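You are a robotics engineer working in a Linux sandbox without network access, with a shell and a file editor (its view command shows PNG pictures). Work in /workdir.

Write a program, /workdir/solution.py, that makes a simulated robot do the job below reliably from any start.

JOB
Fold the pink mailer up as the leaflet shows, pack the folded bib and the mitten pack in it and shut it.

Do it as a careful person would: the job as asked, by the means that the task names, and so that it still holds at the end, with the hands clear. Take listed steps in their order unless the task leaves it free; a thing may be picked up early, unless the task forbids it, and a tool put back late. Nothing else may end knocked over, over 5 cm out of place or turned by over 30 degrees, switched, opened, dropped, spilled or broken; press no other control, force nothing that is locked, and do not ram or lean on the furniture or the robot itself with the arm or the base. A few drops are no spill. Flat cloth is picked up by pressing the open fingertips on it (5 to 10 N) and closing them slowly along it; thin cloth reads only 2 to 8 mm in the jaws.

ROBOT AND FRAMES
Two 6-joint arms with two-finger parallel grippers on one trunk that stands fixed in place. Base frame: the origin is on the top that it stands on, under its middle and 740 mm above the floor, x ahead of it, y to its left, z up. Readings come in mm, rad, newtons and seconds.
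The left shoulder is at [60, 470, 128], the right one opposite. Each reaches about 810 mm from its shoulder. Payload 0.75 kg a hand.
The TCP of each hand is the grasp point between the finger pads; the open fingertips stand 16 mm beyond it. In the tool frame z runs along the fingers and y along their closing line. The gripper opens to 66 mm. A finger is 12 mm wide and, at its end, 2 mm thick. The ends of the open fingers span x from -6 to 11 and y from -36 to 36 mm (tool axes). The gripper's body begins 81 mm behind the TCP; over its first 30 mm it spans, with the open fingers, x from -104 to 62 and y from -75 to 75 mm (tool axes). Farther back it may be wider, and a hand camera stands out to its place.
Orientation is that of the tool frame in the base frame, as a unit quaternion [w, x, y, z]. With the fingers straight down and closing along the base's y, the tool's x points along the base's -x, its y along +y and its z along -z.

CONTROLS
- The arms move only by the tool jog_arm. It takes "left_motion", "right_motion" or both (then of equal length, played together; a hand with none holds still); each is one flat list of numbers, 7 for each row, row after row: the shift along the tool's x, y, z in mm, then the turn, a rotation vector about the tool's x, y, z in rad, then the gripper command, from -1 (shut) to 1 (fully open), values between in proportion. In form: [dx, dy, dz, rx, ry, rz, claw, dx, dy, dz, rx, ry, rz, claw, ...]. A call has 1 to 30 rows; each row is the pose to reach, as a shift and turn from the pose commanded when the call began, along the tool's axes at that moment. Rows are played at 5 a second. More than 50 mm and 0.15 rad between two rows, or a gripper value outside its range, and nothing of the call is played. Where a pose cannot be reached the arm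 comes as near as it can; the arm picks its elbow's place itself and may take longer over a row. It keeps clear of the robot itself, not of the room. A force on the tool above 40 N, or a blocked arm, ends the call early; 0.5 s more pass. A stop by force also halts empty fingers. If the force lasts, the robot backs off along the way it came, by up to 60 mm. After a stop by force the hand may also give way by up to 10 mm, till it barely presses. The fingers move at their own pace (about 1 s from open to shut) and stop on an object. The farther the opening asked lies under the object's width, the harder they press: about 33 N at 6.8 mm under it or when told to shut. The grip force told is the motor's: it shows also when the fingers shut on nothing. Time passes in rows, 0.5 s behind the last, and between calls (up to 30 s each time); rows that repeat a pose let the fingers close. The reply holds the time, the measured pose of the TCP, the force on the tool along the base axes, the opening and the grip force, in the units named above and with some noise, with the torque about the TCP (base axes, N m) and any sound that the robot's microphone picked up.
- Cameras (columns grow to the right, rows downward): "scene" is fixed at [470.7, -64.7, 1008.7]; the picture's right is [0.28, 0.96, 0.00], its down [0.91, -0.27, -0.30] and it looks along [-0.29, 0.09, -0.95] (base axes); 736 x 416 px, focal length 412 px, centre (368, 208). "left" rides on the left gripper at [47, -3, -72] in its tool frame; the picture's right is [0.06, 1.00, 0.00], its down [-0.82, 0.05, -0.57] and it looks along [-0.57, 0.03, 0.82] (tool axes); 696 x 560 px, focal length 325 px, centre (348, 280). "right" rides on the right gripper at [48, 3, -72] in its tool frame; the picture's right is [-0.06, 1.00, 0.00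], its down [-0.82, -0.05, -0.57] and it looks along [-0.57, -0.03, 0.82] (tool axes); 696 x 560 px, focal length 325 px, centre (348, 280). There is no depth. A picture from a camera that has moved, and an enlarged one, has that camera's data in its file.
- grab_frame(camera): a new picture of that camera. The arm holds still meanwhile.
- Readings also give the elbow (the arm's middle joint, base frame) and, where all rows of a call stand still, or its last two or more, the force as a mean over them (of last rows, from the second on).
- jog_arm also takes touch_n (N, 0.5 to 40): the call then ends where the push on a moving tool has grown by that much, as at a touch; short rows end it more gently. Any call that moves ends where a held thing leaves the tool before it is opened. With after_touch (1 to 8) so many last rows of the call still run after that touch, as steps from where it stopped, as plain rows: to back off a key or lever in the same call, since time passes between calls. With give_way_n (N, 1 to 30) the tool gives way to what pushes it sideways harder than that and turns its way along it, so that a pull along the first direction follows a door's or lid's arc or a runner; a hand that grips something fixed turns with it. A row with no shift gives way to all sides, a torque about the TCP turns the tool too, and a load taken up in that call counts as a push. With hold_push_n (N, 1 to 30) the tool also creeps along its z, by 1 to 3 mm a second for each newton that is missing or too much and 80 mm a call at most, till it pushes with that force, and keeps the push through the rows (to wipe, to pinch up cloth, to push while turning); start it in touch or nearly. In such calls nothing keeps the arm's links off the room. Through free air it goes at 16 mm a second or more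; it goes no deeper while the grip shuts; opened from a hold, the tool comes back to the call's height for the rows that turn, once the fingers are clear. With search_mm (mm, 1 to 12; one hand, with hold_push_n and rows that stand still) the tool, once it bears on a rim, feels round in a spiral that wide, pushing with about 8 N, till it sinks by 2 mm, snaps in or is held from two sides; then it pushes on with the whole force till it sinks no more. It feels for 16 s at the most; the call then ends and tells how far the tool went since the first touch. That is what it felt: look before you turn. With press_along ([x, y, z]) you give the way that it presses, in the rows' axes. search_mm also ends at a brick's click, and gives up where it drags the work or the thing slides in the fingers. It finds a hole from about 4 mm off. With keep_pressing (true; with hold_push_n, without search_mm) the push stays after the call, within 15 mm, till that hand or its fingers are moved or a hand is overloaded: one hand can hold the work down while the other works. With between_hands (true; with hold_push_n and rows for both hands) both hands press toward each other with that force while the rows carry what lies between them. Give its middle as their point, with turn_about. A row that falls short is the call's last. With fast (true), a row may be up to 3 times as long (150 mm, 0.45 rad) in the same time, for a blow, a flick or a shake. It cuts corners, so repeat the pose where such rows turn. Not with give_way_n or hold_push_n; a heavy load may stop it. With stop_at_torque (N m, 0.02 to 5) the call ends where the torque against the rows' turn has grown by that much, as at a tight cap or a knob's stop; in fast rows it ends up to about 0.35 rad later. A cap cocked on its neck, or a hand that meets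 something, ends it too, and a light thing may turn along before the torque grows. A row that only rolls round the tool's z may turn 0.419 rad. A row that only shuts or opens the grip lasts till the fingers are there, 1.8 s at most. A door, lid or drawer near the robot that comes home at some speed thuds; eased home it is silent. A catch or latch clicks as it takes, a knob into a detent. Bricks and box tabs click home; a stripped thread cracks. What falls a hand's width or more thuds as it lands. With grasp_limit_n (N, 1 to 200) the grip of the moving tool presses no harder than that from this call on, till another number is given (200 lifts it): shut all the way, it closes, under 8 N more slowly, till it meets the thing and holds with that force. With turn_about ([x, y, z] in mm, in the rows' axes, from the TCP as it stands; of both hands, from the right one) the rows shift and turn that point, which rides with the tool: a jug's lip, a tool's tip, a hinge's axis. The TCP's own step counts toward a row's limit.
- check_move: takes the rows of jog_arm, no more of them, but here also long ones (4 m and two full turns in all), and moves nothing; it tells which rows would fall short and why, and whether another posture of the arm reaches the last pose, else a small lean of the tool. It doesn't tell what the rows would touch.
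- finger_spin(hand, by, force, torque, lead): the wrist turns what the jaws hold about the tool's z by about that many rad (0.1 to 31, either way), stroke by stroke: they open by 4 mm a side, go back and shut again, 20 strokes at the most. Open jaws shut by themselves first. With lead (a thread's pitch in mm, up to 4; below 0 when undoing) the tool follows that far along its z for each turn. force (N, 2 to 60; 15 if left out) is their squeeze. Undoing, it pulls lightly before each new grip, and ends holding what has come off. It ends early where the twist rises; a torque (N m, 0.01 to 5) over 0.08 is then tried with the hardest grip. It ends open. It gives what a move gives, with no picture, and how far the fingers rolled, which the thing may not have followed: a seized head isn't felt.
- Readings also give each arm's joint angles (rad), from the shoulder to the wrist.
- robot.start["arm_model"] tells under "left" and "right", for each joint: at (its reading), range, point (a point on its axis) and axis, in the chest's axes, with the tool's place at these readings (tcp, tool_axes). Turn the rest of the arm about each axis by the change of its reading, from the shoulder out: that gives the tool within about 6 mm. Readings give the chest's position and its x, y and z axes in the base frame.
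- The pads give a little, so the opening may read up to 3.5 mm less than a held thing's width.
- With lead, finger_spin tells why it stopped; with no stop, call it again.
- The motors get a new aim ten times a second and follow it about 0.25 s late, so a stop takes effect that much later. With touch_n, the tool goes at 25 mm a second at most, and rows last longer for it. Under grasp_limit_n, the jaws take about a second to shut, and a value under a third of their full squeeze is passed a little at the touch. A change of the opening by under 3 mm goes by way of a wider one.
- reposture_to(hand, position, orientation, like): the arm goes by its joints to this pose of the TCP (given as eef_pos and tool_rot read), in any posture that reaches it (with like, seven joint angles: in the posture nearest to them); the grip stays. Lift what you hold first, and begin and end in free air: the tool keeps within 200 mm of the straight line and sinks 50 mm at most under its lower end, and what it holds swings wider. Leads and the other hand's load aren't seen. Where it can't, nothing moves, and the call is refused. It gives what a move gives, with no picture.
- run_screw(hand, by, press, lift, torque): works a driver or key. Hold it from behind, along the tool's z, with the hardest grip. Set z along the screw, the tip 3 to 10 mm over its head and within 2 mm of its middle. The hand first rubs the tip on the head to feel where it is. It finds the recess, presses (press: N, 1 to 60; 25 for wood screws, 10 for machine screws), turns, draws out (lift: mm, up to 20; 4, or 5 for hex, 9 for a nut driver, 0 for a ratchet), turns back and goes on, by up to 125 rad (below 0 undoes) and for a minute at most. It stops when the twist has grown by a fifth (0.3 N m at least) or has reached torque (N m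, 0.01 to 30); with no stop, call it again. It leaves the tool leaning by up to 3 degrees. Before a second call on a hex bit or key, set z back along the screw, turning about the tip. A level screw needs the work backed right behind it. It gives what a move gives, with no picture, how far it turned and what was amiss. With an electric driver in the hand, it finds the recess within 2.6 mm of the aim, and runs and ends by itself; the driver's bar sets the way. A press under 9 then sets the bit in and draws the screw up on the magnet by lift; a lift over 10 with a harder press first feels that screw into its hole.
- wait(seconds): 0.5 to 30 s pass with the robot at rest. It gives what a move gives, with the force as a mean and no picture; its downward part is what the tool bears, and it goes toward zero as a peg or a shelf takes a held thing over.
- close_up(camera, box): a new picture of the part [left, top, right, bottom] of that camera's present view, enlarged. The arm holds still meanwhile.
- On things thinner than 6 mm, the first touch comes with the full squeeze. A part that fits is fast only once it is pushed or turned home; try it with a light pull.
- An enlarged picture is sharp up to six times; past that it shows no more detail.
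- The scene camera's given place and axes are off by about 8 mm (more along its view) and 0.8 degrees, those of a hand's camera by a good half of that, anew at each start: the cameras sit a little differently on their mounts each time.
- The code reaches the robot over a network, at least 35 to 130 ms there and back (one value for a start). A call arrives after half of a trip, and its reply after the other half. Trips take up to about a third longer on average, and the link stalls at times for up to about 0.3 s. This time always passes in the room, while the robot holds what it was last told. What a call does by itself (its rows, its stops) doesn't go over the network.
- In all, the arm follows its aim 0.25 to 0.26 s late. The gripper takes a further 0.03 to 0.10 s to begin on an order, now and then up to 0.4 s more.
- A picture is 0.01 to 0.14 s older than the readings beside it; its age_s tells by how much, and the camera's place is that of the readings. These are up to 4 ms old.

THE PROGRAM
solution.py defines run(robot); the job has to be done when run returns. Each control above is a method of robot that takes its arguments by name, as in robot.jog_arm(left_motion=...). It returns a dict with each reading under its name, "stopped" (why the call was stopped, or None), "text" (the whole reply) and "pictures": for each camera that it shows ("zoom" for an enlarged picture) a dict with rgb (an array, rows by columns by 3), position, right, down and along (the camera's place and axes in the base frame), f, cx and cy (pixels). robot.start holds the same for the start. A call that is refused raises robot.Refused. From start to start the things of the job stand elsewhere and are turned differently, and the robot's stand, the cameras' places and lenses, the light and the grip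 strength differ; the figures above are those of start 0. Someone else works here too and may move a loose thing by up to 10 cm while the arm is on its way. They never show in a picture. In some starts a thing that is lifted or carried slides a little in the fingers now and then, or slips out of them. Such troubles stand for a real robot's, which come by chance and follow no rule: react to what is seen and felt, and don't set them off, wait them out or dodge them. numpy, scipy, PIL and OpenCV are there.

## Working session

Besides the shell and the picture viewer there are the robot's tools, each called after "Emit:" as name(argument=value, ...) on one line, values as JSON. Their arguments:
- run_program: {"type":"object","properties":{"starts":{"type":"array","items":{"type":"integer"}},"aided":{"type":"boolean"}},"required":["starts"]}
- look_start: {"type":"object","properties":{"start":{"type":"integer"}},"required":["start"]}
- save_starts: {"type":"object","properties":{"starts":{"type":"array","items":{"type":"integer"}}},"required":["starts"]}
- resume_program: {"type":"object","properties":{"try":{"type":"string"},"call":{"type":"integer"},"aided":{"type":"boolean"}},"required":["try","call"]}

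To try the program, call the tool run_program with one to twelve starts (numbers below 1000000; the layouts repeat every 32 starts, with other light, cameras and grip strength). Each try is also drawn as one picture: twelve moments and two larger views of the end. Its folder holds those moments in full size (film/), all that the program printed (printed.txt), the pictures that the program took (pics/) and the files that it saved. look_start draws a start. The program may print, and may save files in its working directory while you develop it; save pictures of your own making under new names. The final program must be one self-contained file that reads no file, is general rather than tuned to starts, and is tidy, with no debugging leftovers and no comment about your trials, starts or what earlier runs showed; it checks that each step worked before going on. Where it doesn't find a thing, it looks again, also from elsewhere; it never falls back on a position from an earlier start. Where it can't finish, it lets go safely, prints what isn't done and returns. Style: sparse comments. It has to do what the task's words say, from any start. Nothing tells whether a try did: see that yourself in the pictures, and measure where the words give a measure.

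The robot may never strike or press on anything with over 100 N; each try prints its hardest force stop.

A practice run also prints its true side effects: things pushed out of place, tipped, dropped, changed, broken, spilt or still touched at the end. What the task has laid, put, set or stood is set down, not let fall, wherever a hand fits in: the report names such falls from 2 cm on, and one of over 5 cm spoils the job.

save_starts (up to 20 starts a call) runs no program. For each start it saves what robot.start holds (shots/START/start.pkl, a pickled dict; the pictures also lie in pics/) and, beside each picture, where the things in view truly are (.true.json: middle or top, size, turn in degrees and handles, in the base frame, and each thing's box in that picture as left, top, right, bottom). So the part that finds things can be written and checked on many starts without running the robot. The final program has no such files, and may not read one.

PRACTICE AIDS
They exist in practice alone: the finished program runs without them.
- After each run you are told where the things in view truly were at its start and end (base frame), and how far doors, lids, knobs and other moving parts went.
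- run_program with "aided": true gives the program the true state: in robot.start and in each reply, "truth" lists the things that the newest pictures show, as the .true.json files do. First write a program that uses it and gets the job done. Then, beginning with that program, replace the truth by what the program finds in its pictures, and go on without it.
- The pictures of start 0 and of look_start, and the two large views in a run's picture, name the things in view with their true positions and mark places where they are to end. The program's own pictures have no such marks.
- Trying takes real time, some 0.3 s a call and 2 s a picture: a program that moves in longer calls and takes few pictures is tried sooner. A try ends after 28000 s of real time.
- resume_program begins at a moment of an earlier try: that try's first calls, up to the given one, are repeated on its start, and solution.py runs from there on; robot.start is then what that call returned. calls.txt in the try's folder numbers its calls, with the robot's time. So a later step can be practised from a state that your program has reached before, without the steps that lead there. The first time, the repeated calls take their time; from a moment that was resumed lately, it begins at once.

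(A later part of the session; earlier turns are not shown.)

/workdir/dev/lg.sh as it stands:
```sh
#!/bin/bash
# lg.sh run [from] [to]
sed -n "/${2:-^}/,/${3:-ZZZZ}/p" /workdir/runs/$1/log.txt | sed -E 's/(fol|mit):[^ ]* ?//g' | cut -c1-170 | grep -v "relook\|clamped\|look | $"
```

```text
truly, parts that move: pink mailer right front ear turns from 90 (shut) to 0 (open) degrees: -0 at the start, -25.4 to 160.6 on the way, 89.6 at the end; pink mailer right wall top turns from 90 (shut) to 0 (open) degrees: 0 at the start, 0 to 84.7 on the way, 84.6 at the end; pink mailer right outer wall turns from 90 (shut) to 0 (open) degrees: -0 at the start, -0 to 90.4 on the way, 89.6 at the end; pink mailer left front ear turns from 90 (shut) to 0 (open) degrees: -0 at the start, -30.8 to 161.7 on the way, 89.5 at the end; pink mailer right inner wall turns from 90 (shut) to 0 (open) degrees: 0 at the start, -0.2 to 103.1 on the way, 94.7 at the end; pink mailer front wall turns from 90 (shut) to 0 (open) degrees: 0 at the start, 0 to 147.5 on the way, 89.1 at the end; pink mailer left outer wall turns from 90 (shut) to 0 (open) degrees: -0 at the start, -0 to 90.5 on the way, 89.6 at the end; pink mailer left wall top turns from 90 (shut) to 0 (open) degrees: 0 at the start, 0 to 83.2 on the way, 83 at the end

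start 92: the program ran to its end; ended at 1164 s after 432 calls; force stops 0; side effects: none; picture: runs/060_start92/film.png
truly, at the start (base frame, mm): pink mailer middle [176.0, -36.0, 2.0], turned 98.0 degrees; folded bib middle [200.0, -341.0, 9.0], turned 82.0 degrees; pink mailer inside top [172.0, -37.0, 3.0], turned 98.0 degrees; mitten pack middle [125.0, 315.0, 9.0], turned 84.0 degrees; pink mailer right front ear middle [243.0, 84.0, 2.0], turned to -0.0 degrees (shut 90.0, open 0.0); pink mailer front wall middle [260.0, -24.0, 2.0], turned to 0.0 degrees (shut 90.0, open 0.0); pink mailer right outer wall middle [158.0, 83.0, 2.0], turned to -0.0 degrees (shut 90.0, open 0.0); pink mailer left front ear middle [275.0, -132.0, 2.0], turned to -0.0 degrees (shut 90.0, open 0.0); pink mailer right wall top middle [153.0, 117.0, 2.0], turned to 0.0 degrees (shut 90.0, open 0.0); pink mailer right inner wall middle [148.0, 151.0, 2.0], turned to 0.0 degrees (shut 90.0, open 0.0); pink mailer left wall top middle [198.0, -189.0, 2.0], turned to 0.0 degrees (shut 90.0, open 0.0); pink mailer left outer wall middle [193.0, -155.0, 2.0], turned to -0.0 degrees (shut 90.0, open 0.0); pink mailer left inner wall middle [203.0, -223.0, 2.0], turned to 0.0 degrees (shut 90.0, open 0.0); pink mailer right back ear middle [77.0, 59.0, 2.0], turned to 0.0 degrees (shut 90.0, open 0.0); pink mailer left back ear middle [108.0, -156.0, 2.0], turned to 0.0 degrees (shut 90.0, open 0.0); pink mailer back wall middle [91.0, -49.0, 2.0], turned to -0.0 degrees (shut 90.0, open 0.0)
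truly, at the end (base frame, mm): pink mailer middle [231.0, 26.0, 2.0], turned 96.0 degrees; folded bib middle [222.0, 19.0, 12.0], turned 95.0 degrees; mitten pack middle [221.0, 23.0, 29.0], turned 96.0 degrees; pink mailer right wall top middle [222.0, 111.0, 65.0], turned to 85.3 degrees (shut 90.0, open 0.0); pink mailer right front ear middle [253.0, 114.0, 32.0], turned to 89.8 degrees (shut 90.0, open 0.0); pink mailer right outer wall middle [222.0, 114.0, 33.0], turned to 89.6 degrees (shut 90.0, open 0.0); pink mailer right inner wall middle [223.0, 107.0, 34.0], turned to 94.1 degrees (shut 90.0, open 0.0); pink mailer right lid wing middle [222.0, 100.0, 39.0], turned to 95.1 degrees (shut 90.0, open 0.0); pink mailer left wall top middle [240.0, -59.0, 65.0], turned to 83.6 degrees (shut 90.0, open 0.0); pink mailer left outer wall middle [240.0, -62.0, 33.0], turned to 89.6 degrees (shut 90.0, open 0.0); pink mailer left front ear middle [270.0, -56.0, 32.0], turned to 89.5 degrees (shut 90.0, open 0.0); pink mailer left inner wall middle [239.0, -55.0, 34.0], turned to 95.7 degrees (shut 90.0, open 0.0); pink mailer left lid wing middle [238.0, -50.0, 39.0], turned to 91.8 degrees (shut 90.0, open 0.0); pink mailer lid middle [231.0, 26.0, 62.0], turned to 91.2 degrees (shut 90.0, open 0.0); pink mailer front wall middle [285.0, 32.0, 33.0], turned to 89.1 degrees (shut 90.0, open 0.0); pink mailer tuck flap middle [282.0, 31.0, 32.0], turned to 88.4 degrees (shut 90.0, open 0.0)
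truly, parts that move: pink mailer right front ear turns from 90 (shut) to 0 (open) degrees: -0 at the start, -24.5 to 168.2 on the way, 89.8 at the end; pink mailer front wall turns from 90 (shut) to 0 (open) degrees: 0 at the start, 0 to 147.2 on the way, 89.1 at the end; pink mailer right outer wall turns from 90 (shut) to 0 (open) degrees: -0 at the start, -0 to 90.4 on the way, 89.6 at the end; pink mailer left front ear turns from 90 (shut) to 0 (open) degrees: -0 at the start, -29.9 to 159.8 on the way, 89.5 at the end; pink mailer right wall top turns from 90 (shut) to 0 (open) degrees: 0 at the start, 0 to 85.4 on the way, 85.3 at the end; pink mailer right inner wall turns from 90 (shut) to 0 (open) degrees: 0 at the start, -0.1 to 106.1 on the way, 94.1 at the end; pink mailer left wall top turns from 90 (shut) to 0 (open) degrees: 0 at the start, 0 to 83.9 on the way, 83.6 at the end; pink mailer left outer wall turns from 90 (shut) to 0 (open) degrees: -0 at the start, -0 to 90.4 on the way, 89.6 at the end
```

```bash
cd /workdir; grep -v "TXT\|^#.* look" runs/060_start88/log.txt | cut -c1-200 | head -60; for s in 64 66 67 73 75 76 83 86 89 91 92; do echo "--- $s"; grep -v "^#\|TXT" runs/060_start$s/log.txt | grep -v "(1) call" | cut -c1-170; grep TIGHT runs/060_start$s/log.txt | cut -c1-120; done
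```

```text
== find the mailer (1) call 0 t=0
#40 calibrated 8.0,8.0,3.2 | fol:23,-298,9,-166,t0 mit:237,209,9,-78,t0 B247,-23,2 38°
#41 scene 9.7,0.1,0.0 | 
== move the packs aside (1) call 44 t=109
#65 seen bib r -306,-100,85 e 0,0,-1 P 0,0,0 F2/3 22.0,-300.0,12.8 | 
#67 seen bib r -317,-94,37 e 0,-1,0 P 0,0,0 F2/3 0.0 | fol:-76,-296,9,-168,t0
#74 seen bib r -424,-17,87 e 0,2,-2 P 0,0,0 F1/2 -74.4,-295.1,11.0 | 
#76 seen bib r -420,-18,36 e 1,1,0 P 0,0,0 F1/2 -74.4,-294.6,11.8 | 
#78 gripped r -420,-18,6 e 1,1,0 P 0,0,0 F1/7 w51 | fol:-77,-294,9,-168,t0
move the packs aside: the right hand cannot reach [  34. -263.   16.]
#81 withdrawn r -419,-17,71 e 1,1,0 P 0,0,0 F1/3 w63 | 
== move the packs aside (2) call 83 t=155
#89 seen bib r -423,-16,87 e 0,1,1 P 0,0,0 F0/2 -74.8,-292.9,11.5 | 
#91 seen bib r -419,-16,36 e 0,0,1 P 0,0,0 F1/2 -74.9,-292.9,12.2 | 
#93 gripped r -420,-16,6 e 1,-1,0 P 0,0,0 F1/2 w51 | fol:-77,-293,9,-168,t0
move the packs aside: the right hand cannot reach [  34. -262.   16.]
#96 withdrawn r -418,-17,71 e 0,0,0 P 0,0,0 F1/3 w63 | fol:-76,-293,9,-168,t0
== move the packs aside (3) call 98 t=179
#104 seen bib r -423,-15,87 e 0,-1,-1 P 0,0,0 F1/3 -74.2,-293.2,11.5 | 
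#106 seen bib r -419,-17,36 e 0,0,1 P 0,0,0 F0/2 -74.8,-293.2,11.5 | 
#108 gripped r -420,-16,6 e 0,-2,0 P 0,0,0 F1/6 w51 | fol:-76,-295,9,-168,t0
move the packs aside: the right hand cannot reach [  34. -262.   16.]
#111 withdrawn r -420,-18,71 e 0,0,0 P 0,0,0 F1/4 w63 | 
== move the packs aside (4) call 113 t=204
#119 seen bib r -423,-16,87 e 1,1,0 P 0,0,0 F1/3 -74.0,-294.9,11.5 | 
#121 seen bib r -420,-18,36 e 0,0,0 P 0,0,0 F1/2 -73.8,-295.3,12.0 | 
#123 gripped r -420,-19,6 e 1,-1,-1 P 0,0,0 F1/6 w51 | fol:-76,-296,9,-168,t0
move the packs aside: the right hand cannot reach [  34. -264.   16.]
#126 withdrawn r -419,-19,71 e 0,0,-1 P 0,0,0 F2/3 w63 | 
== move the packs aside (5) call 128 t=228
#134 seen bib r -426,-19,86 e 1,1,0 P 0,0,0 F0/2 -73.4,-294.9,12.0 | 
#136 seen bib r -420,-19,36 e 0,1,1 P 0,0,0 F0/2 -73.4,-295.9,11.5 | 
#138 gripped r -420,-19,6 e -1,0,1 P 0,0,0 F1/6 w51 | fol:-76,-297,9,-168,t0
move the packs aside: the right hand cannot reach [  34. -264.   16.]
#141 withdrawn r -421,-19,72 e -3,-1,1 P 0,0,0 F1/3 w63 | fol:-75,-298,9,-168,t0
== move the packs aside (6) call 143 t=252
#149 seen bib r -426,-20,86 e 0,0,1 P 0,0,0 F1/2 -72.5,-297.4,11.8 | 
#151 seen bib r -420,-21,36 e 1,1,1 P 0,0,0 F1/3 -73.2,-297.8,12.2 | 
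#153 gripped r -421,-21,6 e 0,-1,0 P 0,0,0 F0/5 w51 | fol:-76,-299,9,-168,t0
move the packs aside: the right hand cannot reach [  34. -266.   16.]
#156 withdrawn r -422,-21,72 e 0,0,0 P 0,0,0 F1/4 w63 | 
== move the packs aside (7) call 158 t=276
Not done: move the packs aside, raise the front wall, raise the back wall, fold in the ears, lock the left side, lock the right side, pack the bib, pack the mitten pack, crease the flap and the left w
--- 64
raise the front wall: the left hand missed the card
== raise the front wall (2) call 111 t=253
raise the front wall: the left hand missed the card
== raise the front wall (3) call 146 t=340
raise the front wall: the left hand missed the card
== raise the front wall (4) call 182 t=424
raise the front wall: the finger did not get under the ear
== raise the front wall (5) call 216 t=503
== fold in the ears (2) call 323 t=841
   STOP stopped in row 1 (left hand): the held thing left the tool; the commanded pose is now the measured one
   STOP stopped in row 17 (right hand): the held thing left the tool; the commanded pose is now the measured one
The mailer is packed and shut.
--- 66
== fold in the ears (2) call 178 t=502
   STOP stopped in row 3 (right hand): the held thing left the tool; the commanded pose is now the measured one
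   STOP stopped in row 4 (right hand): the held thing left the tool; the commanded pose is now the measured one
The mailer is packed and shut.
--- 67
== fold in the ears (2) call 192 t=519
   STOP stopped in row 17 (left hand): the held thing left the tool; the commanded pose is now the measured one
   STOP stopped in row 17 (right hand): the held thing left the tool; the commanded pose is now the measured one
   STOP stopped in row 4 (right hand): the held thing left the tool; the commanded pose is now the measured one
   STOP stopped in row 2 (right hand): the held thing left the tool; the commanded pose is now the measured one
== crease the flap and the right wing (2) call 418 t=1112
== crease the flap and the right wing (3) call 449 t=1182
   STOP stopped in row 3 (right hand): the held thing left the tool; the commanded pose is now the measured one
   STOP stopped in row 2 (right hand): the held thing left the tool; the commanded pose is now the measured one
The mailer is packed and shut.
--- 73
   STOP stopped in row 15 (left hand): the force on the tool passed its limit at 40 N (the readings are from after the stop); the commanded pose is now the me
move the packs aside: the mitten pack slipped or met something
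== move the packs aside (2) call 74 t=165
== fold in the ears (2) call 197 t=534
   STOP stopped in row 17 (left hand): the held thing left the tool; the commanded pose is now the measured one
   STOP stopped in row 17 (right hand): the held thing left the tool; the commanded pose is now the measured one
   STOP stopped in row 1 (right hand): the held thing left the tool; the commanded pose is now the measured one
The mailer is packed and shut.
--- 75
== fold in the ears (2) call 180 t=510
   STOP stopped in row 17 (left hand): the held thing left the tool; the commanded pose is now the measured one
   STOP stopped in row 3 (left hand): the held thing left the tool; the commanded pose is now the measured one
The mailer is packed and shut.
--- 76
== fold in the ears (2) call 182 t=512
   STOP stopped in row 17 (left hand): the held thing left the tool; the commanded pose is now the measured one
   STOP stopped in row 17 (right hand): the held thing left the tool; the commanded pose is now the measured one
   STOP stopped in row 3 (right hand): the held thing left the tool; the commanded pose is now the measured one
   STOP stopped in row 1 (right hand): the held thing left the tool; the commanded pose is now the measured one
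The mailer is packed and shut.
--- 83
== fold in the ears (2) call 181 t=500
   STOP stopped in row 17 (left hand): the held thing left the tool; the commanded pose is now the measured one
   STOP stopped in row 17 (right hand): the held thing left the tool; the commanded pose is now the measured one
The mailer is packed and shut.
--- 86
== fold in the ears (2) call 178 t=503
   STOP stopped in row 17 (left hand): the held thing left the tool; the commanded pose is now the measured one
   STOP stopped in row 3 (right hand): the held thing left the tool; the commanded pose is now the measured one
The mailer is packed and shut.
--- 89
== fold in the ears (2) call 213 t=549
   STOP stopped in row 17 (right hand): the held thing left the tool; the commanded pose is now the measured one
The mailer is packed and shut.
--- 91
raise the front wall: the right hand missed the card
== raise the front wall (2) call 110 t=253
== fold in the ears (2) call 220 t=596
   STOP stopped in row 17 (left hand): the held thing left the tool; the commanded pose is now the measured one
   STOP stopped in row 17 (right hand): the held thing left the tool; the commanded pose is now the measured one
The mailer is packed and shut.
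--- 92
== fold in the ears (2) call 180 t=499
   STOP stopped in row 17 (left hand): the held thing left the tool; the commanded pose is now the measured one
The mailer is packed and shut.
```

View /workdir/runs/060_start88/film.png

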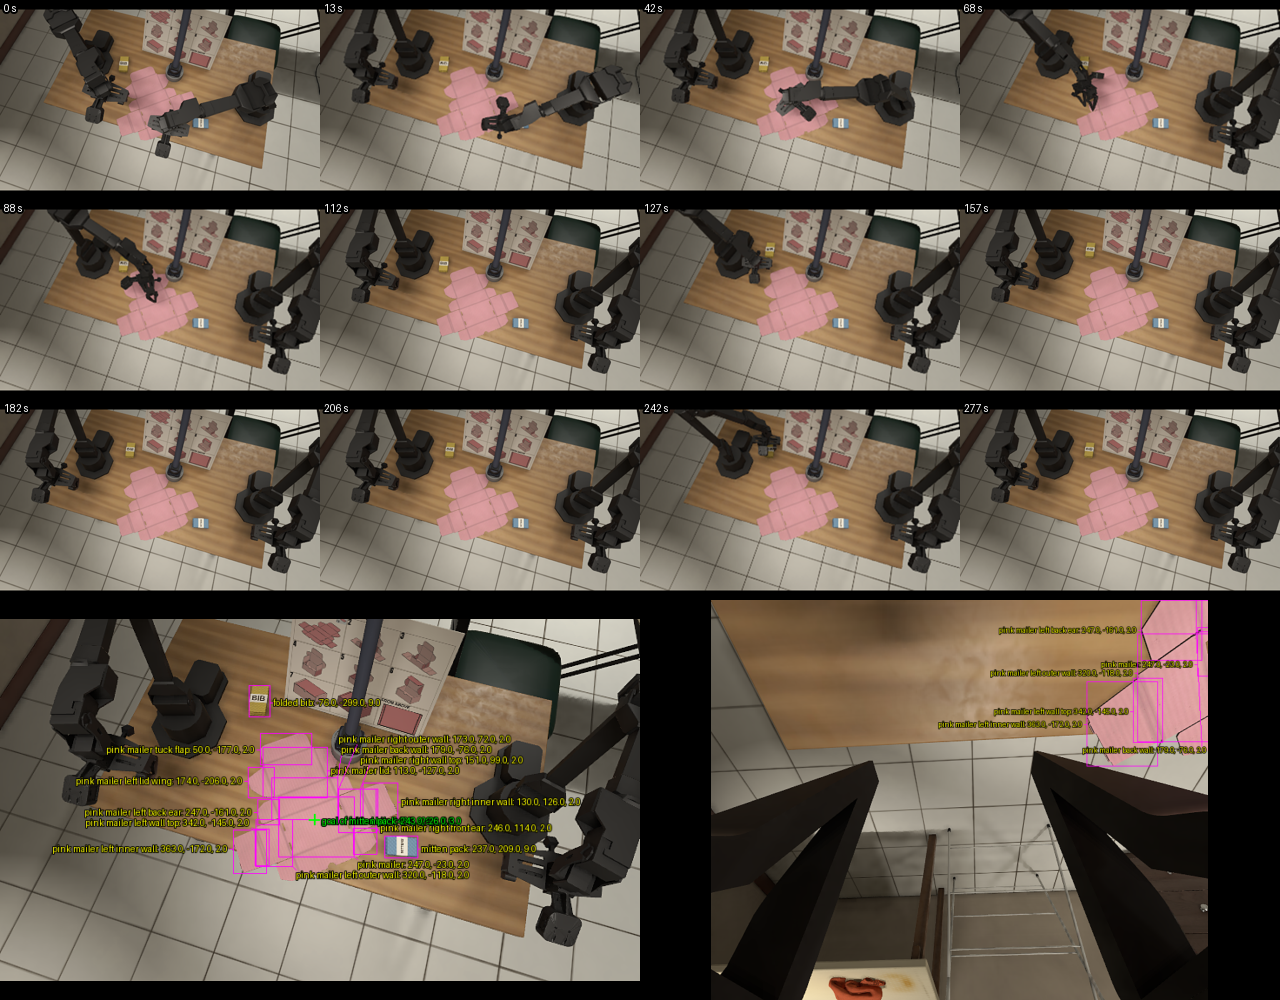

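```bash
cd /workdir; dev/lg.sh 060_start64 "== raise the front wall (1)" "== raise the back" | grep -v TXT | cut -c1-150; echo; dev/lg.sh 060_start91 "== raise the front wall (1)" "== raise the back"| grep -v TXT | cut -c1-150; head -3 runs/060_start64/log.txt | cut -c1-100;  grep calibrated runs/060_*/log.txt | cut -c1-70
```

```text
== raise the front wall (1) call 75 t=168
#80 look x1 208,48,34 ag0.99  | 
#84 pry l 78,102,12 e 2,-3,0 P 0,-13,0 F21/25 1.5,130.6,0.8 | B220,44,2 Louter=0
#86 pried l 78,88,43 e 1,-8,2 P 0,-10,-8 F4/24 | B221,43,2
#90 look x1 210,46,34 ag0.99  !lfe18/0 | 
raise the front wall: the left hand missed the card
#102 withdrawn l 107,137,57 e -2,0,-1 P 0,0,0 F4/24 w30 | B224,39,2
#105 withdrawn r 77,-48,65 e 0,0,0 P 0,0,0 F4/3 w30 | B227,33,2 33°
#111 look x2 216,35,33 ag0.98 front=-0 !lfe18/0 | 
== raise the front wall (2) call 111 t=253
#116 look x1 215,35,33 ag0.99  !lfe18/0 | 
#120 pry l 78,102,12 e 2,-3,0 P 0,-13,0 F21/23 1.7,131.0,0.9 | B228,31,2
#122 pried l 78,89,43 e 0,-9,2 P 0,-10,-8 F3/23 | 
#126 look x1 215,34,33 ag0.99  !lfe18/0 | 
raise the front wall: the left hand missed the card
#138 withdrawn l 107,137,58 e -1,1,-1 P 0,0,0 F5/22 w30 | 
#141 withdrawn r 77,-47,64 e -1,-1,-1 P 0,0,0 F4/3 w30 | B229,24,2 32°
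#146 look x1 217,26,32 ag0.98 front=-1 !lfe18/0 | 
== raise the front wall (3) call 146 t=340
#151 look x1 217,26,32 ag0.99  !lfe18/0 | B228,24,2
#155 pry l 78,102,12 e 1,-2,-1 P 0,-13,0 F21/23 1.3,131.9,0.5 | B229,22,2
#157 pried l 78,90,43 e 1,-9,2 P 0,-10,-8 F2/23 | B230,21,2
#161 look x1 218,24,32 ag0.99  !lfe18/0 | 
raise the front wall: the left hand missed the card
#173 withdrawn l 107,137,57 e -1,1,-1 P 0,0,0 F5/20 w30 | 
#176 withdrawn r 77,-45,65 e 0,0,0 P 0,0,0 F4/3 w30 | B231,14,2 31°
#182 look x2 219,17,32 ag0.98 front=-0 !lfe18/0 | 
== raise the front wall (4) call 182 t=424
#187 look x1 219,16,31 ag0.99  !lfe18/0 | 
#191 pry l 78,102,12 e 1,-2,-1 P 0,-13,0 F24/23 0.7,131.8,0.3 | B232,12,2
#193 pried l 78,90,43 e 0,-8,1 P 0,-10,-8 F3/24 | B232,11,2 Louter=1 Rfront_ear=4
#197 look x1 221,14,31 ag0.99  | B232,12,2
raise the front wall: the finger did not get under the ear
#207 withdrawn l 80,157,61 e -1,0,0 P 0,0,0 F5/23 w48 | B234,8,2
#210 withdrawn r 77,-46,65 e -1,-2,-1 P 0,0,0 F4/3 w30 | B237,1,2 30°
#216 look x2 225,3,30 ag0.98 front=-0 | 
== raise the front wall (5) call 216 t=503
#221 look x1 225,3,30 ag0.99  | 
#225 pry l 78,102,12 e 1,-3,0 P 0,-13,0 F20/24 1.4,130.7,0.7 | B237,-1,2 Rfront_ear=2
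#227 pried l 78,89,43 e 1,-7,0 P 0,-10,-8 F5/23 | B238,-2,2 Louter=0 Rfront_ear=47
#231 look x1 226,1,30 ag0.99  | Rfront_ear=22
#239 pinched l 87,99,14 e -1,0,1 P 0,0,0 F8/21 w2 | Rfront_ear=40
#245 rolled l 29,101,25 e 4,3,1 P 0,0,-8 F8/3 w2 | B215,0,4 -11° t2 Lfront_ear=-22 Rback_ear=2 Rfront_ear=-29 Rlid_wing=1 Router=2 front=146
#253 look x1 205,-2,-9 ag0.98 front=83 | B217,-4,2 -9° Lfront_ear=-8 Rback_ear=1 Router=0 Rtop=1 front=85
== raise the back wall (1) call 253 t=603

== raise the front wall (1) call 75 t=170
#80 look x1 209,-50,-6 ag0.99  | 
#84 pry r 78,-102,12 e 1,2,-1 P 0,13,0 F23/19 0.8,132.2,0.3 | B215,-46,2
#86 pried r 78,-90,43 e -7,10,-2 P 0,10,-8 F23/3 | 
#90 look x1 210,-48,-6 ag0.99  !rfe18/0 | B215,-47,2
raise the front wall: the right hand missed the card
#102 withdrawn r 109,-138,58 e -1,0,-1 P 0,0,0 F20/4 w30 | B215,-46,2
#105 withdrawn l 78,42,65 e 1,0,-2 P 0,0,0 F3/3 w30 | B215,-39,2 -4°
#110 look x1 210,-40,-5 ag0.99 front=1 !rfe18/0 | 
== raise the front wall (2) call 110 t=253
#115 look x1 210,-40,-5 ag0.99  !rfe18/0 | 
#119 pry r 78,-102,12 e 0,1,-1 P 0,13,0 F24/19 0.4,132.9,0.1 | B216,-38,2
#121 pried r 78,-91,42 e 1,-1,0 P 0,10,-8 F24/15 | Lfront_ear=38
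#125 look x1 211,-39,-4 ag0.99  | Lfront_ear=18
#134 pinched r 87,-99,14 e 0,-1,0 P 0,0,0 F22/6 w2 | Lfront_ear=41
#140 rolled r 29,-101,25 e 2,-2,1 P 0,0,-8 F2/8 w2 | B208,0,6 11° t3 Lback_ear=3 Lfront_ear=-31 Llid_wing=2 Louter=3 Rfront_ear=-25 front=148
#149 look x2 209,4,6 ag0.99 front=84 | B214,6,2 7° Lback_ear=1 Lfront_ear=-4 Llid_wing=1 Louter=0 Ltop=1 Rfront_ear=-10 front=85
== raise the back wall (1) call 149 t=353
== find the mailer (1) call 0 t=0
#40 calibrated 8.0,8.0,4.0 | fol:203,-349,9,58,t0 mit:119,347,9,-138,t0 B220,46,2 34°
#41 scene 8.4,0.1,0.0 | 
runs/060_start64/log.txt:#40 calibrated 8.0,8.0,4.0 | fol:203,-349,9,5
runs/060_start66/log.txt:#40 calibrated 8.0,8.0,20.0 | fol:202,-252,9,
runs/060_start67/log.txt:#40 calibrated 8.0,8.0,3.2 | fol:68,-264,9,-1
runs/060_start73/log.txt:#40 calibrated 8.0,8.0,3.0 | fol:156,-333,9,-
runs/060_start75/log.txt:#40 calibrated 8.0,8.0,3.2 | fol:170,-341,9,-
runs/060_start76/log.txt:#40 calibrated 8.0,8.0,2.5 | fol:27,-299,9,-5
runs/060_start83/log.txt:#40 calibrated 8.0,8.0,2.9 | fol:144,-290,9,1
runs/060_start86/log.txt:#39 calibrated 8.0,8.0,2.8 | fol:156,-318,9,1
runs/060_start88/log.txt:#40 calibrated 8.0,8.0,3.2 | fol:23,-298,9,-1
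runs/060_start89/log.txt:#41 calibrated 8.0,8.0,3.0 | fol:118,-285,9,-
runs/060_start91/log.txt:#40 calibrated 8.0,8.0,2.8 | fol:210,-365,9,-
runs/060_start92/log.txt:#40 calibrated 8.0,8.0,2.6 | fol:200,-341,9,8
```

```bash
cd /workdir; grep -v TXT runs/060_start73/log.txt | sed -n '/== move the packs aside (1)/,/== raise the front/p' | cut -c1-190; echo;  dev/lg.sh 060_start67 "== crease the flap and the left" "== shut" | grep -v TXT | cut -c1-150; cat dev/load.py dev/lk.py
```

```text
== move the packs aside (1) call 44 t=113
#51 seen bib r -168,-290,86 e -1,-1,0 P 0,0,0 F2/4 160.0,-330.2,53.0 | 
#53 seen bib r -163,-288,36 e 0,-1,1 P 0,0,0 F2/3 160.4,-330.6,53.0 | 
#55 gripped r -162,-289,7 e 0,0,0 P 0,0,0 F1/7 w51 | fol:156,-334,9,-127,t0
#56 aside r -147,-428,7 e 0,0,1 P 0,0,0 F2/15 w51 | fol:223,-453,9,180,t0
#62 seen mitten pack l 112,289,86 e -1,-1,0 P 0,0,0 F2/4 180.8,309.2,115.0 | 
#64 seen mitten pack l 113,289,36 e 1,-2,2 P 0,0,0 F2/3 181.0,309.2,114.5 | 
#66 gripped l 113,289,6 e 2,-1,0 P 0,0,0 F5/3 w49 | mit:180,309,9,115,t0
   STOP stopped in row 15 (left hand): the force on the tool passed its limit at 40 N (the readings are from after the stop); the commanded pose is now the me
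move the packs aside: the mitten pack slipped or met something
#71 withdrawn l 215,399,78 e -1,1,-1 P 0,0,0 F3/2 w61 | mit:226,449,9,-180,t0
#74 look x1 193,-1,24 ag0.99  | 
== move the packs aside (2) call 74 t=165
#79 seen mitten pack l 214,402,87 e -1,0,0 P 0,0,0 F4/1 229.8,451.9,1.0 | 
#81 seen mitten pack l 215,400,36 e 0,-1,1 P 0,0,0 F3/1 230.1,452.1,0.0 | 
#83 gripped l 216,400,7 e 0,-1,0 P 0,0,0 F10/1 w49 | mit:226,450,9,-180,t0
#84 aside l 215,400,7 e 1,0,0 P 0,0,0 F4/1 w49 | mit:227,450,9,-180,t0
#88 look x1 193,-1,24 ag0.99  | mit:227,450,9,-179,t0
== raise the front wall (1) call 88 t=189

== crease the flap and the left wing (1) call 343 t=937
#349 look x1 230,-20,-6 ag0.99  | B223,-22,2 -7°
#355 pinched l -78,50,200 e 1,-2,0 P 0,0,0 F3/5 w2 | B223,-23,2
#357 turned l -43,50,165 e 2,0,0 P 0,0,0 F5/6 w2 | B222,-22,2 tuck_flap=102
#361 look x1 228,-20,-8 ag0.99 flap=55 | B221,-23,2 -8° tuck_flap=56
#365 sweep l -70,111,116 e 1,1,-1 P 2,0,0 F5/4 | B224,-24,3 t1 Rlid_wing=13 back=90
#366 sweep l -56,107,115 e 2,1,0 P 2,0,0 F6/4 | B224,-24,4 -9° t2 Rlid_wing=24 back=91 front=91
#367 sweep l -46,100,115 e 1,2,-2 P 2,-1,0 F7/6 | -8° Rlid_wing=40
#368 sweep l -41,89,115 e 2,1,-1 P 1,-2,0 F6/6 | B224,-24,3 Rlid_wing=60 lid=2
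#369 sweep l -44,78,115 e 2,0,0 P 0,-2,0 F6/5 | B225,-25,2 -7° Rlid_wing=78 lid=-1
#370 sweep l -54,67,115 e 1,0,1 P -1,-2,0 F4/4 | B225,-26,2 Rlid_wing=104 lid=-5
#371 sweep l -64,53,115 e -1,0,1 P -1,-2,0 F4/5 | Rlid_wing=132
#374 squeezed l -61,50,115 e 1,0,-1 P 0,0,0 F2/4 w11 | Rlid_wing=160 lid=-1
#380 look x1 230,-24,-7 ag0.97 lw=93 | Lback_ear=90 Rlid_wing=94 back=84
#386 look x1 231,-23,-6 ag0.99 flap=54 | B226,-25,2
== crease the flap and the right wing (1) call 386 t=1038
#392 look x1 230,24,6 ag0.99  | B225,22,2 6°
#397 sweep r -70,-111,116 e 0,-1,-1 P 2,0,0 F6/4 | B226,23,3 7° t1 Llid_wing=13 back=90
#398 sweep r -56,-107,115 e 2,-1,-1 P 2,1,0 F4/6 | B226,23,4 t2 Llid_wing=26 back=91
#399 sweep r -46,-100,115 e 1,-1,-1 P 2,2,0 F3/6 | B226,24,3 Llid_wing=41
#400 sweep r -41,-89,115 e 3,-2,-1 P 1,2,0 F4/6 | Llid_wing=58 lid=3
#401 sweep r -44,-78,115 e 1,-1,0 P 0,2,0 F5/6 | B226,24,2 Llid_wing=78 lid=-1
#402 sweep r -54,-67,115 e 0,-1,1 P -1,2,0 F4/4 | 6° Llid_wing=105 lid=-4
#403 sweep r -64,-53,115 e -2,0,1 P -1,2,0 F4/5 | B226,25,2 Llid_wing=133 lid=-5
#406 squeezed r -61,-50,115 e -1,-1,-1 P 0,0,0 F4/4 w8 | Llid_wing=161
#412 look x1 230,27,6 ag0.96 rw=57 | Llid_wing=92 back=84
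#418 look x1 230,26,8 ag0.95 flap=54 !rw57/92 | B226,23,2
== crease the flap and the right wing (2) call 418 t=1112
#424 look x1 231,20,6 ag0.94  | B225,17,2
#428 sweep r -70,-111,116 e 4,-3,-1 P 2,0,0 F10/4 | B226,17,2
#429 sweep r -56,-107,115 e 6,-3,-1 P 2,0,0 F10/3 | 
#430 sweep r -46,-100,115 e 3,-1,1 P 2,1,0 F10/5 | 
#431 sweep r -41,-89,115 e 1,-1,1 P 1,2,0 F9/4 | 
#432 sweep r -44,-78,115 e -2,1,2 P 0,2,0 F10/4 | 
#433 sweep r -54,-67,115 e -4,0,2 P -1,2,0 F11/4 | Llid_wing=108 lid=-0
#434 sweep r -64,-53,115 e -5,0,1 P -1,2,0 F10/6 | Llid_wing=131 lid=-2
#437 squeezed r -60,-50,115 e -1,0,0 P 0,0,0 F10/5 w11 | Llid_wing=164 lid=1
#443 look x1 230,18,6 ag0.96 rw=57 | B225,16,2 Llid_wing=96 lid=2
#449 look x1 230,18,6 ag0.95 flap=58 !rw57/96 | B226,15,2 Lback_ear=89
== crease the flap and the right wing (3) call 449 t=1182
#455 look x1 230,21,6 ag0.93  | B224,18,2 5°
#459 sweep r -70,-111,116 e 3,-2,0 P 2,0,0 F3/4 | 
#460 sweep r -56,-107,115 e 6,-2,1 P 2,1,0 F3/4 | B224,19,2
#461 sweep r -46,-100,115 e 3,-1,2 P 2,2,0 F4/4 | 6°
#462 sweep r -41,-89,115 e 1,0,1 P 1,2,0 F3/3 | lid=1
#463 sweep r -44,-78,115 e -2,2,2 P 0,3,0 F3/4 | 
#464 sweep r -54,-67,115 e -5,2,1 P -1,3,0 F3/4 | Llid_wing=108
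#465 sweep r -64,-53,115 e -5,1,1 P -1,2,0 F3/5 | Llid_wing=130 lid=-2
#468 squeezed r -61,-50,115 e -2,1,0 P 0,0,0 F4/3 w12 | B224,20,2 5° Llid_wing=163
#474 look x1 228,23,7 ag0.97 rw=94 ERR -2.0,2.1,0.1 | 6° Llid_wing=98 Rback_ear=89 lid=2
#480 look x1 229,21,6 ag0.99 flap=56 | B224,19,2 front=90
== shut the lid (1) call 480 t=1254
import glob,pickle,sys,time
sys.path.insert(0,'/workdir/dev')
exec(''.join(open(f).read() for f in sorted(glob.glob('/workdir/src/[a-y]_*.py'))))
from lk import sheet
np.set_printoptions(precision=2,suppress=True,linewidth=200)
def note(*a): pass
import pickle,glob,sys,numpy as np
from PIL import Image,ImageDraw
def sheet(ims,cols,w=420,out='/tmp/a.png'):
    ims=[(n,Image.fromarray(i) if isinstance(i,np.ndarray) else i) for n,i in ims]
    ims=[(n,i.resize((int(i.width*min(w/i.width,.8*w/i.height)),int(i.height*min(w/i.width,.8*w/i.height))),Image.LANCZOS)) for n,i in ims]
    rows=[ims[k:k+cols] for k in range(0,len(ims),cols)]; H=[max(i.height for _,i in r) for r in rows]
    W=Image.new('RGB',(w*cols,sum(H))); d=ImageDraw.Draw(W); y=0
    for r,h in zip(rows,H):
        for j,(n,i) in enumerate(r): W.paste(i,(j*w,y)); d.text((j*w+3,y+2),n,fill=(255,255,0))
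        y+=h
    W.save(out)
if __name__=='__main__':
    fs=sorted(glob.glob(f'/workdir/runs/{sys.argv[1]}/look*.pkl'))[eval(sys.argv[2]) if len(sys.argv)>2 else slice(None)]
    sheet([(f[-11:-4],pickle.load(open(f,'rb'))['views']['scene'][0]['rgb']) for f in fs],4,360)
```

```bash
cd /workdir; for d in runs/05[4-8]_* runs/060_*; do grep -h -A1 " pry " $d/log.txt 2>/dev/null | grep -v TXT | sed -E 's/(fol|mit):[^ ]* ?//g; s/P [-0-9,]* //; s/B[-0-9,]* ?//; s/[LR]outer=[-0-9]* ?//g' | grep -v '^--' | paste - - | sed -E "s/#[0-9]+ //g; s/^/$(basename $d | sed 's/_start/ /') /" | cut -c1-150; done
```

```text
056 1 pry r 78,-102,12 e -1,2,-1 F25/23 -0.9,132.4,0.4 | 	pried r 78,-90,43 e -1,0,0 F23/16 | Lfront_ear=38
056 13 pry r 78,-102,12 e 0,1,-1 F28/21 0.3,132.7,0.1 | 	pried r 78,-91,42 e 1,-1,-1 F26/15 | Lfront_ear=37
056 2 pry l 78,102,12 e 0,-1,-1 F23/27 0.3,133.1,0.5 | 	pried l 78,91,43 e 0,-2,2 F15/24 | Rfront_ear=42
056 20 pry l 78,102,12 e -1,-1,0 F24/27 -0.5,133.4,0.6 | 	pried l 78,91,43 e 0,2,-4 F18/27 | Rfront_ear=34
056 27 pry r 78,-102,12 e 0,1,-1 F24/20 0.1,133.0,0.2 | 	pried r 78,-91,42 e 0,-1,0 F23/14 | Lfront_ear=38
056 3 pry l 78,102,12 e 0,0,-1 F23/25 -0.1,133.8,0.3 | 	pried l 78,92,43 e -1,-2,3 F17/22 | Rfront_ear=42
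056 6 pry l 78,102,12 e 0,-1,-1 F24/23 0.3,133.1,0.2 | 	pried l 78,91,42 e 0,6,-13 F19/23 | Rfront_ear=22
056 9 pry l 78,102,12 e -1,0,-1 F25/26 -1.5,133.5,0.1 | 	pried l 78,91,42 e -1,0,0 F17/24 | Rfront_ear=39
057 11 pry l 78,102,12 e 1,-2,-1 F24/26 1.5,131.9,-0.3 | 	pried l 78,90,42 e 1,5,-8 F20/25 | Rfront_ear=28
057 12 pry r 78,-102,12 e -1,1,-1 F23/24 -1.0,133.1,0.3 | 	pried r 78,-91,43 e -1,-1,0 F23/15 | Lfront_ear=38
057 14 pry l 78,102,12 e 1,0,-1 F25/26 1.3,133.9,-0.4 | 	pried l 78,92,42 e 1,3,-6 F18/26 | Rfront_ear=30
057 15 pry l 78,102,12 e 1,-2,-1 F22/28 0.8,131.7,0.3 | 	pried l 78,90,43 e 1,-10,3 F3/28 | Rfront_ear=3
057 15 pry l 78,102,12 e 0,-3,0 F22/25 -0.1,131.3,0.6 | Rfront_ear=2	pried l 78,89,43 e 0,-8,1 F5/25 | 29° Rfront_ear=50
057 16 pry r 78,-102,12 e 1,2,-1 F25/23 0.7,132.4,0.3 | 	pried r 78,-90,43 e 1,-1,-2 F23/17 | Lfront_ear=36
057 17 pry l 78,102,12 e -1,0,-1 F22/26 -1.2,133.7,0.2 | 	pried l 78,92,42 e -2,0,0 F17/25 | -3° Rfront_ear=38
057 4 pry r 78,-102,12 e -3,0,-1 F24/25 -2.8,133.5,0.0 | 	pried r 78,-91,42 e -2,-3,-3 F23/16 | Lfront_ear=34
057 5 pry l 78,102,12 e 1,-1,-1 F25/25 0.7,132.5,0.5 | 	pried l 78,90,43 e 1,3,-4 F17/24 | Rfront_ear=33
057 7 pry r 78,-102,12 e 0,2,0 F24/28 0.1,131.8,0.7 | 	pried r 78,-90,43 e 0,-2,-4 F24/18 | Lfront_ear=34
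058 33 pry r 78,-102,12 e -2,-1,-1 F26/24 -2.3,134.9,-0.4 | 	pried r 78,-93,42 e -1,-2,-4 F25/16 | Lfront_ear=34
058 38 pry l 78,102,12 e 1,-2,-1 F21/25 0.7,132.0,0.4 | 	pried l 78,90,43 e 1,5,-9 F20/24 | Rfront_ear=27
058 40 pry r 78,-102,12 e -2,1,-1 F26/25 -1.9,133.5,0.5 | 	pried r 78,-91,43 e -2,-1,0 F24/18 | Lfront_ear=38
058 42 pry r 78,-102,12 e -2,1,-1 F24/22 -1.6,133.3,-0.2 | 6°	pried r 78,-91,42 e -2,0,0 F25/14 | Lfront_ear=38
058 45 pry r 78,-102,12 e 2,0,-1 F24/25 2.1,133.6,0.0 | 	pried r 78,-91,42 e 2,-2,-4 F24/18 | Lfront_ear=33
058 50 pry r 78,-102,12 e -2,1,-1 F25/22 -2.2,133.1,0.3 | 	pried r 78,-91,43 e -2,-4,-7 F24/16 | Lfront_ear=29
058 52 pry l 78,102,12 e -1,0,-1 F26/26 -1.5,134.1,0.0 | 	pried l 78,92,42 e -1,2,-4 F19/26 | Rfront_ear=33
058 53 pry l 78,102,12 e 0,0,-1 F26/25 0.0,133.5,0.3 | 	pried l 78,91,43 e 1,1,-1 F16/25 | Rfront_ear=36
058 55 pry r 78,-102,12 e -1,0,-1 F26/23 -0.7,133.7,0.4 | 	pried r 78,-92,43 e -1,-2,-3 F26/15 | Lfront_ear=34
058 58 pry r 78,-102,12 e -1,1,-1 F27/24 -0.7,133.4,-0.1 | 	pried r 78,-91,42 e 0,-3,-4 F26/17 | Lfront_ear=33
058 61 pry l 78,102,12 e -1,-1,-1 F27/29 -0.8,133.0,0.4 | 	pried l 78,91,43 e -1,4,-6 F21/27 | Rfront_ear=31
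058 63 pry r 78,-102,12 e 0,1,-1 F25/24 0.4,132.5,0.4 | 	pried r 78,-90,43 e 1,0,-1 F23/17 | Lfront_ear=38
060 64 pry l 78,102,12 e 2,-3,0 F21/25 1.5,130.6,0.8 | 	pried l 78,88,43 e 1,-8,2 F4/24 | 
060 64 pry l 78,102,12 e 2,-3,0 F21/23 1.7,131.0,0.9 | 	pried l 78,89,43 e 0,-9,2 F3/23 | 
060 64 pry l 78,102,12 e 1,-2,-1 F21/23 1.3,131.9,0.5 | 	pried l 78,90,43 e 1,-9,2 F2/23 | 
060 64 pry l 78,102,12 e 1,-2,-1 F24/23 0.7,131.8,0.3 | 	pried l 78,90,43 e 0,-8,1 F3/24 | Rfront_ear=4
060 64 pry l 78,102,12 e 1,-3,0 F20/24 1.4,130.7,0.7 | Rfront_ear=2	pried l 78,89,43 e 1,-7,0 F5/23 | Rfront_ear=47
060 66 pry l 78,102,12 e -2,0,-2 F24/26 -2.2,133.5,-0.9 | 	pried l 78,91,41 e -1,1,-2 F17/25 | Rfront_ear=36
060 67 pry l 78,102,12 e -1,-1,-2 F22/25 -1.2,133.1,-0.5 | 	pried l 78,91,42 e -1,0,0 F16/25 | Rfront_ear=38
060 73 pry l 78,102,12 e -1,-1,-1 F23/25 -1.3,132.5,0.4 | 	pried l 78,90,43 e -1,4,-5 F19/25 | Rfront_ear=31
060 75 pry l 78,102,12 e 1,0,-1 F26/25 0.9,133.8,0.1 | 	pried l 78,92,42 e 1,4,-7 F19/24 | Rfront_ear=29
060 76 pry r 78,-102,12 e -2,0,-1 F25/23 -2.0,134.3,-0.4 | 	pried r 78,-92,42 e -1,-3,-5 F26/15 | Lfront_ear=31
060 83 pry l 78,102,12 e 0,-1,0 F23/25 -0.1,132.6,0.5 | 16°	pried l 78,90,43 e 0,2,-3 F20/26 | Rfront_ear=35
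060 86 pry r 78,-102,12 e 0,1,-1 F25/24 0.0,132.8,-0.1 | 	pried r 78,-91,42 e 0,-3,-4 F25/17 | Lfront_ear=33
060 89 pry r 78,-102,12 e 0,2,-1 F25/23 -0.3,132.1,0.3 | 	pried r 78,-90,43 e 0,1,1 F24/18 | -30° Lfront_ear=40
060 91 pry r 78,-102,12 e 1,2,-1 F23/19 0.8,132.2,0.3 | 	pried r 78,-90,43 e -7,10,-2 F23/3 | 
060 91 pry r 78,-102,12 e 0,1,-1 F24/19 0.4,132.9,0.1 | 	pried r 78,-91,42 e 1,-1,0 F24/15 | Lfront_ear=38
060 92 pry r 78,-102,12 e -2,1,-1 F25/22 -1.5,133.2,0.0 | 	pried r 78,-91,42 e -1,-2,-3 F23/16 | Lfront_ear=34
```

```bash
cd /workdir; ls runs/060_start66/pics | head -50 | tr '\n' ' '; cat runs/060_start66/pics/$(ls runs/060_start66/pics | grep left.json | sed -n 2p) | head -c 900; echo; cat dev/v5.py; sed -n 1,12p runs/060_start66/calls.txt | cut -c1-200; grep -n "^ *6[5-9] " runs/060_start73/calls.txt | cut -c1-300; grep -h calibrated runs/05[4-8]*/log.txt | cut -d' ' -f3 | tr '\n' ' '
```

```text
000_left.json 000_left.png 000_right.json 000_right.png 000_scene.json 000_scene.png 005_scene.json 005_scene.png 006_zoom.json 006_zoom.png 009_left.json 009_left.png 011_left.json 011_left.png 015_left.json 015_left.png 017_left.json 017_left.png 020_left.json 020_left.png 022_left.json 022_left.png 025_left.json 025_left.png 027_left.json 027_left.png 032_right.json 032_right.png 034_right.json 034_right.png 037_right.json 037_right.png 040_right.json 040_right.png 043_right.json 043_right.png 046_right.json 046_right.png 049_right.json 049_right.png 052_right.json 052_right.png 055_zoom.json 055_zoom.png 059_zoom.json 059_zoom.png 061_scene.json 061_scene.png 063_scene.json 063_scene.png {"position": [436.9, 114.2, 157.2], "right": [0.3945, -0.9107, 0.1225], "down": [-0.5667, -0.1362, 0.8126], "along": [-0.7234, -0.39, -0.5698], "f": 325.3, "cx": 348.0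, "cy": 280.0, "age_s": 0.03}
exec(open('/workdir/dev/load.py').read())
def overlay(e,x,rgb):
    c=e.draw(x); im=cv2.resize(rgb,c.shape[::-1],interpolation=cv2.INTER_AREA).copy()
    b=cv2.morphologyEx((c>0).astype('u1'),cv2.MORPH_GRADIENT,np.ones((2,2)))>0
    im[b]=(0,255,255); im[c==2]=(0,255,0); return im
ims=[]
for a in sys.argv[1:]:
    r,s,n=a.split('_'); d=pickle.load(open(f'/workdir/runs/{r}_start{s}/see{n}.pkl','rb')); (p,cam,g,doubts,held,*more),_=d['fits'][0]; t=d['true']
    x,ag=fit_mailer(p,cam,g.copy(),doubts,held,*more)
    print(a,np.round(x),np.round(t),np.round(g),sep='\n')
    e=Evidence(p,cam,(*g[:2],30),1.0); ys,xs=np.nonzero(e.draw(t)+e.draw(x)); cut=(slice(max(ys.min()-12,0),ys.max()+12),slice(max(xs.min()-12,0),xs.max()+12))
    f=np.clip(np.dstack([e.face*.35+.4+e.edge*.2,e.face*.35+.4,e.face*.35+.4]),0,1)
    ims+=[(f'{a} fit {e.score(x):.1f}',overlay(e,x,p['rgb'])[cut]),(f'true {e.score(t):.1f}',overlay(e,t,p['rgb'])[cut]),('ev',(f*255).astype('u1')[cut])]
sheet(ims,3,400)
1 3.5 s jog_arm
2 4.2 s reposture_to
3 5.1 s reposture_to
4 5.2 s grab_frame
5 5.8 s close_up
6 12.8 s jog_arm
7 12.9 s grab_frame
8 17.5 s jog_arm
9 17.6 s grab_frame
10 24.9 s jog_arm
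11 25.9 s jog_arm
12 26.0 s grab_frame
65:65 148.6 s jog_arm
66:66 151.1 s jog_arm
67:67 155.4 s jog_arm
68:68 156.5 s jog_arm
69:69 157.6 s jog_arm
7.0,8.0,6.4 7.0,8.0,3.7 8.0,8.0,3.0 8.0,8.0,2.9 8.0,8.0,3.5 8.0,8.0,3.3 8.0,8.0,2.9 8.0,8.0,8.3 8.0,7.0,3.4 8.0,8.0,10.6 8.0,8.0,3.0 8.0,8.0,2.4 8.0,8.0,8.0 8.0,8.0,3.2 8.0,8.0,3.1 8.0,8.0,3.1 8.0,8.0,3.4 8.0,8.0,2.5 8.0,8.0,2.9 8.0,8.0,3.7 8.0,8.0,3.2 6.0,8.0,3.0 8.0,8.0,2.8 8.0,7.0,3.3 8.0,8.0,3.0 8.0,8.0,3.0 7.0,8.0,2.8 8.0,8.0,3.0 8.0,8.0,14.1 
```

```bash
cd /workdir; python3 dev/v5.py 060_67_412 060_67_443 060_67_474 060_67_380
```

```text
060_67_412
[230.  27.   6.   0.  54.  90.  85.  94.  94.  93.  91.  84.  94.  92.  95.  91.  90.  91. 100.]
[232.  26.   7.   0.  56.  91.  84.  90.  90.  94.  90.  86.  93.  90.  90.  92.  90.  83.  96.]
[230.  27.   6.   0.  54.  90.  84.  94.  94.  93.  91.  84.  94.  92.  95.  92.  90.  91. 100.]
060_67_443
[230.  19.   6.   0.  54.  90.  87.  94.  94.  93.  91.  84.  94.  92.  95.  55.  90.  91. 100.]
[231.  17.   7.   2.  56.  91.  84.  90.  90.  94.  90.  86.  93.  90.  90.  96.  90.  83.  96.]
[230.  18.   6.   0.  54.  90.  84.  94.  94.  93.  91.  84.  94.  92.  95.  92.  90.  91. 100.]
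060_67_474
[227.  23.   7.   0.  58.  90.  85.  94.  94.  93.  91.  84.  94.  92.  95.  95.  90.  91. 100.]
[230.  21.   7.   2.  56.  91.  84.  90.  89.  94.  90.  86.  93.  90.  89.  98.  90.  83.  96.]
[228.  23.   7.   0.  58.  90.  84.  94.  94.  93.  91.  84.  94.  92.  95.  92.  90.  91. 100.]
060_67_380
[230. -25.  -7.   0.  55.  90.  84.  94.  94.  92.  91.  84.  94.  92.  95.   0.  90.  91. 100.]
[231. -25.  -6.  -0.  56.  91.  84.  90.  90.  94.  90.  86.  93.  90.  90.   1.  90.  83.  96.]
[230. -24.  -7.   0.  55.  90.  84.  94.  94.  92.  91.  84.  94.  92.  95.   0.  90.  91. 100.]
```

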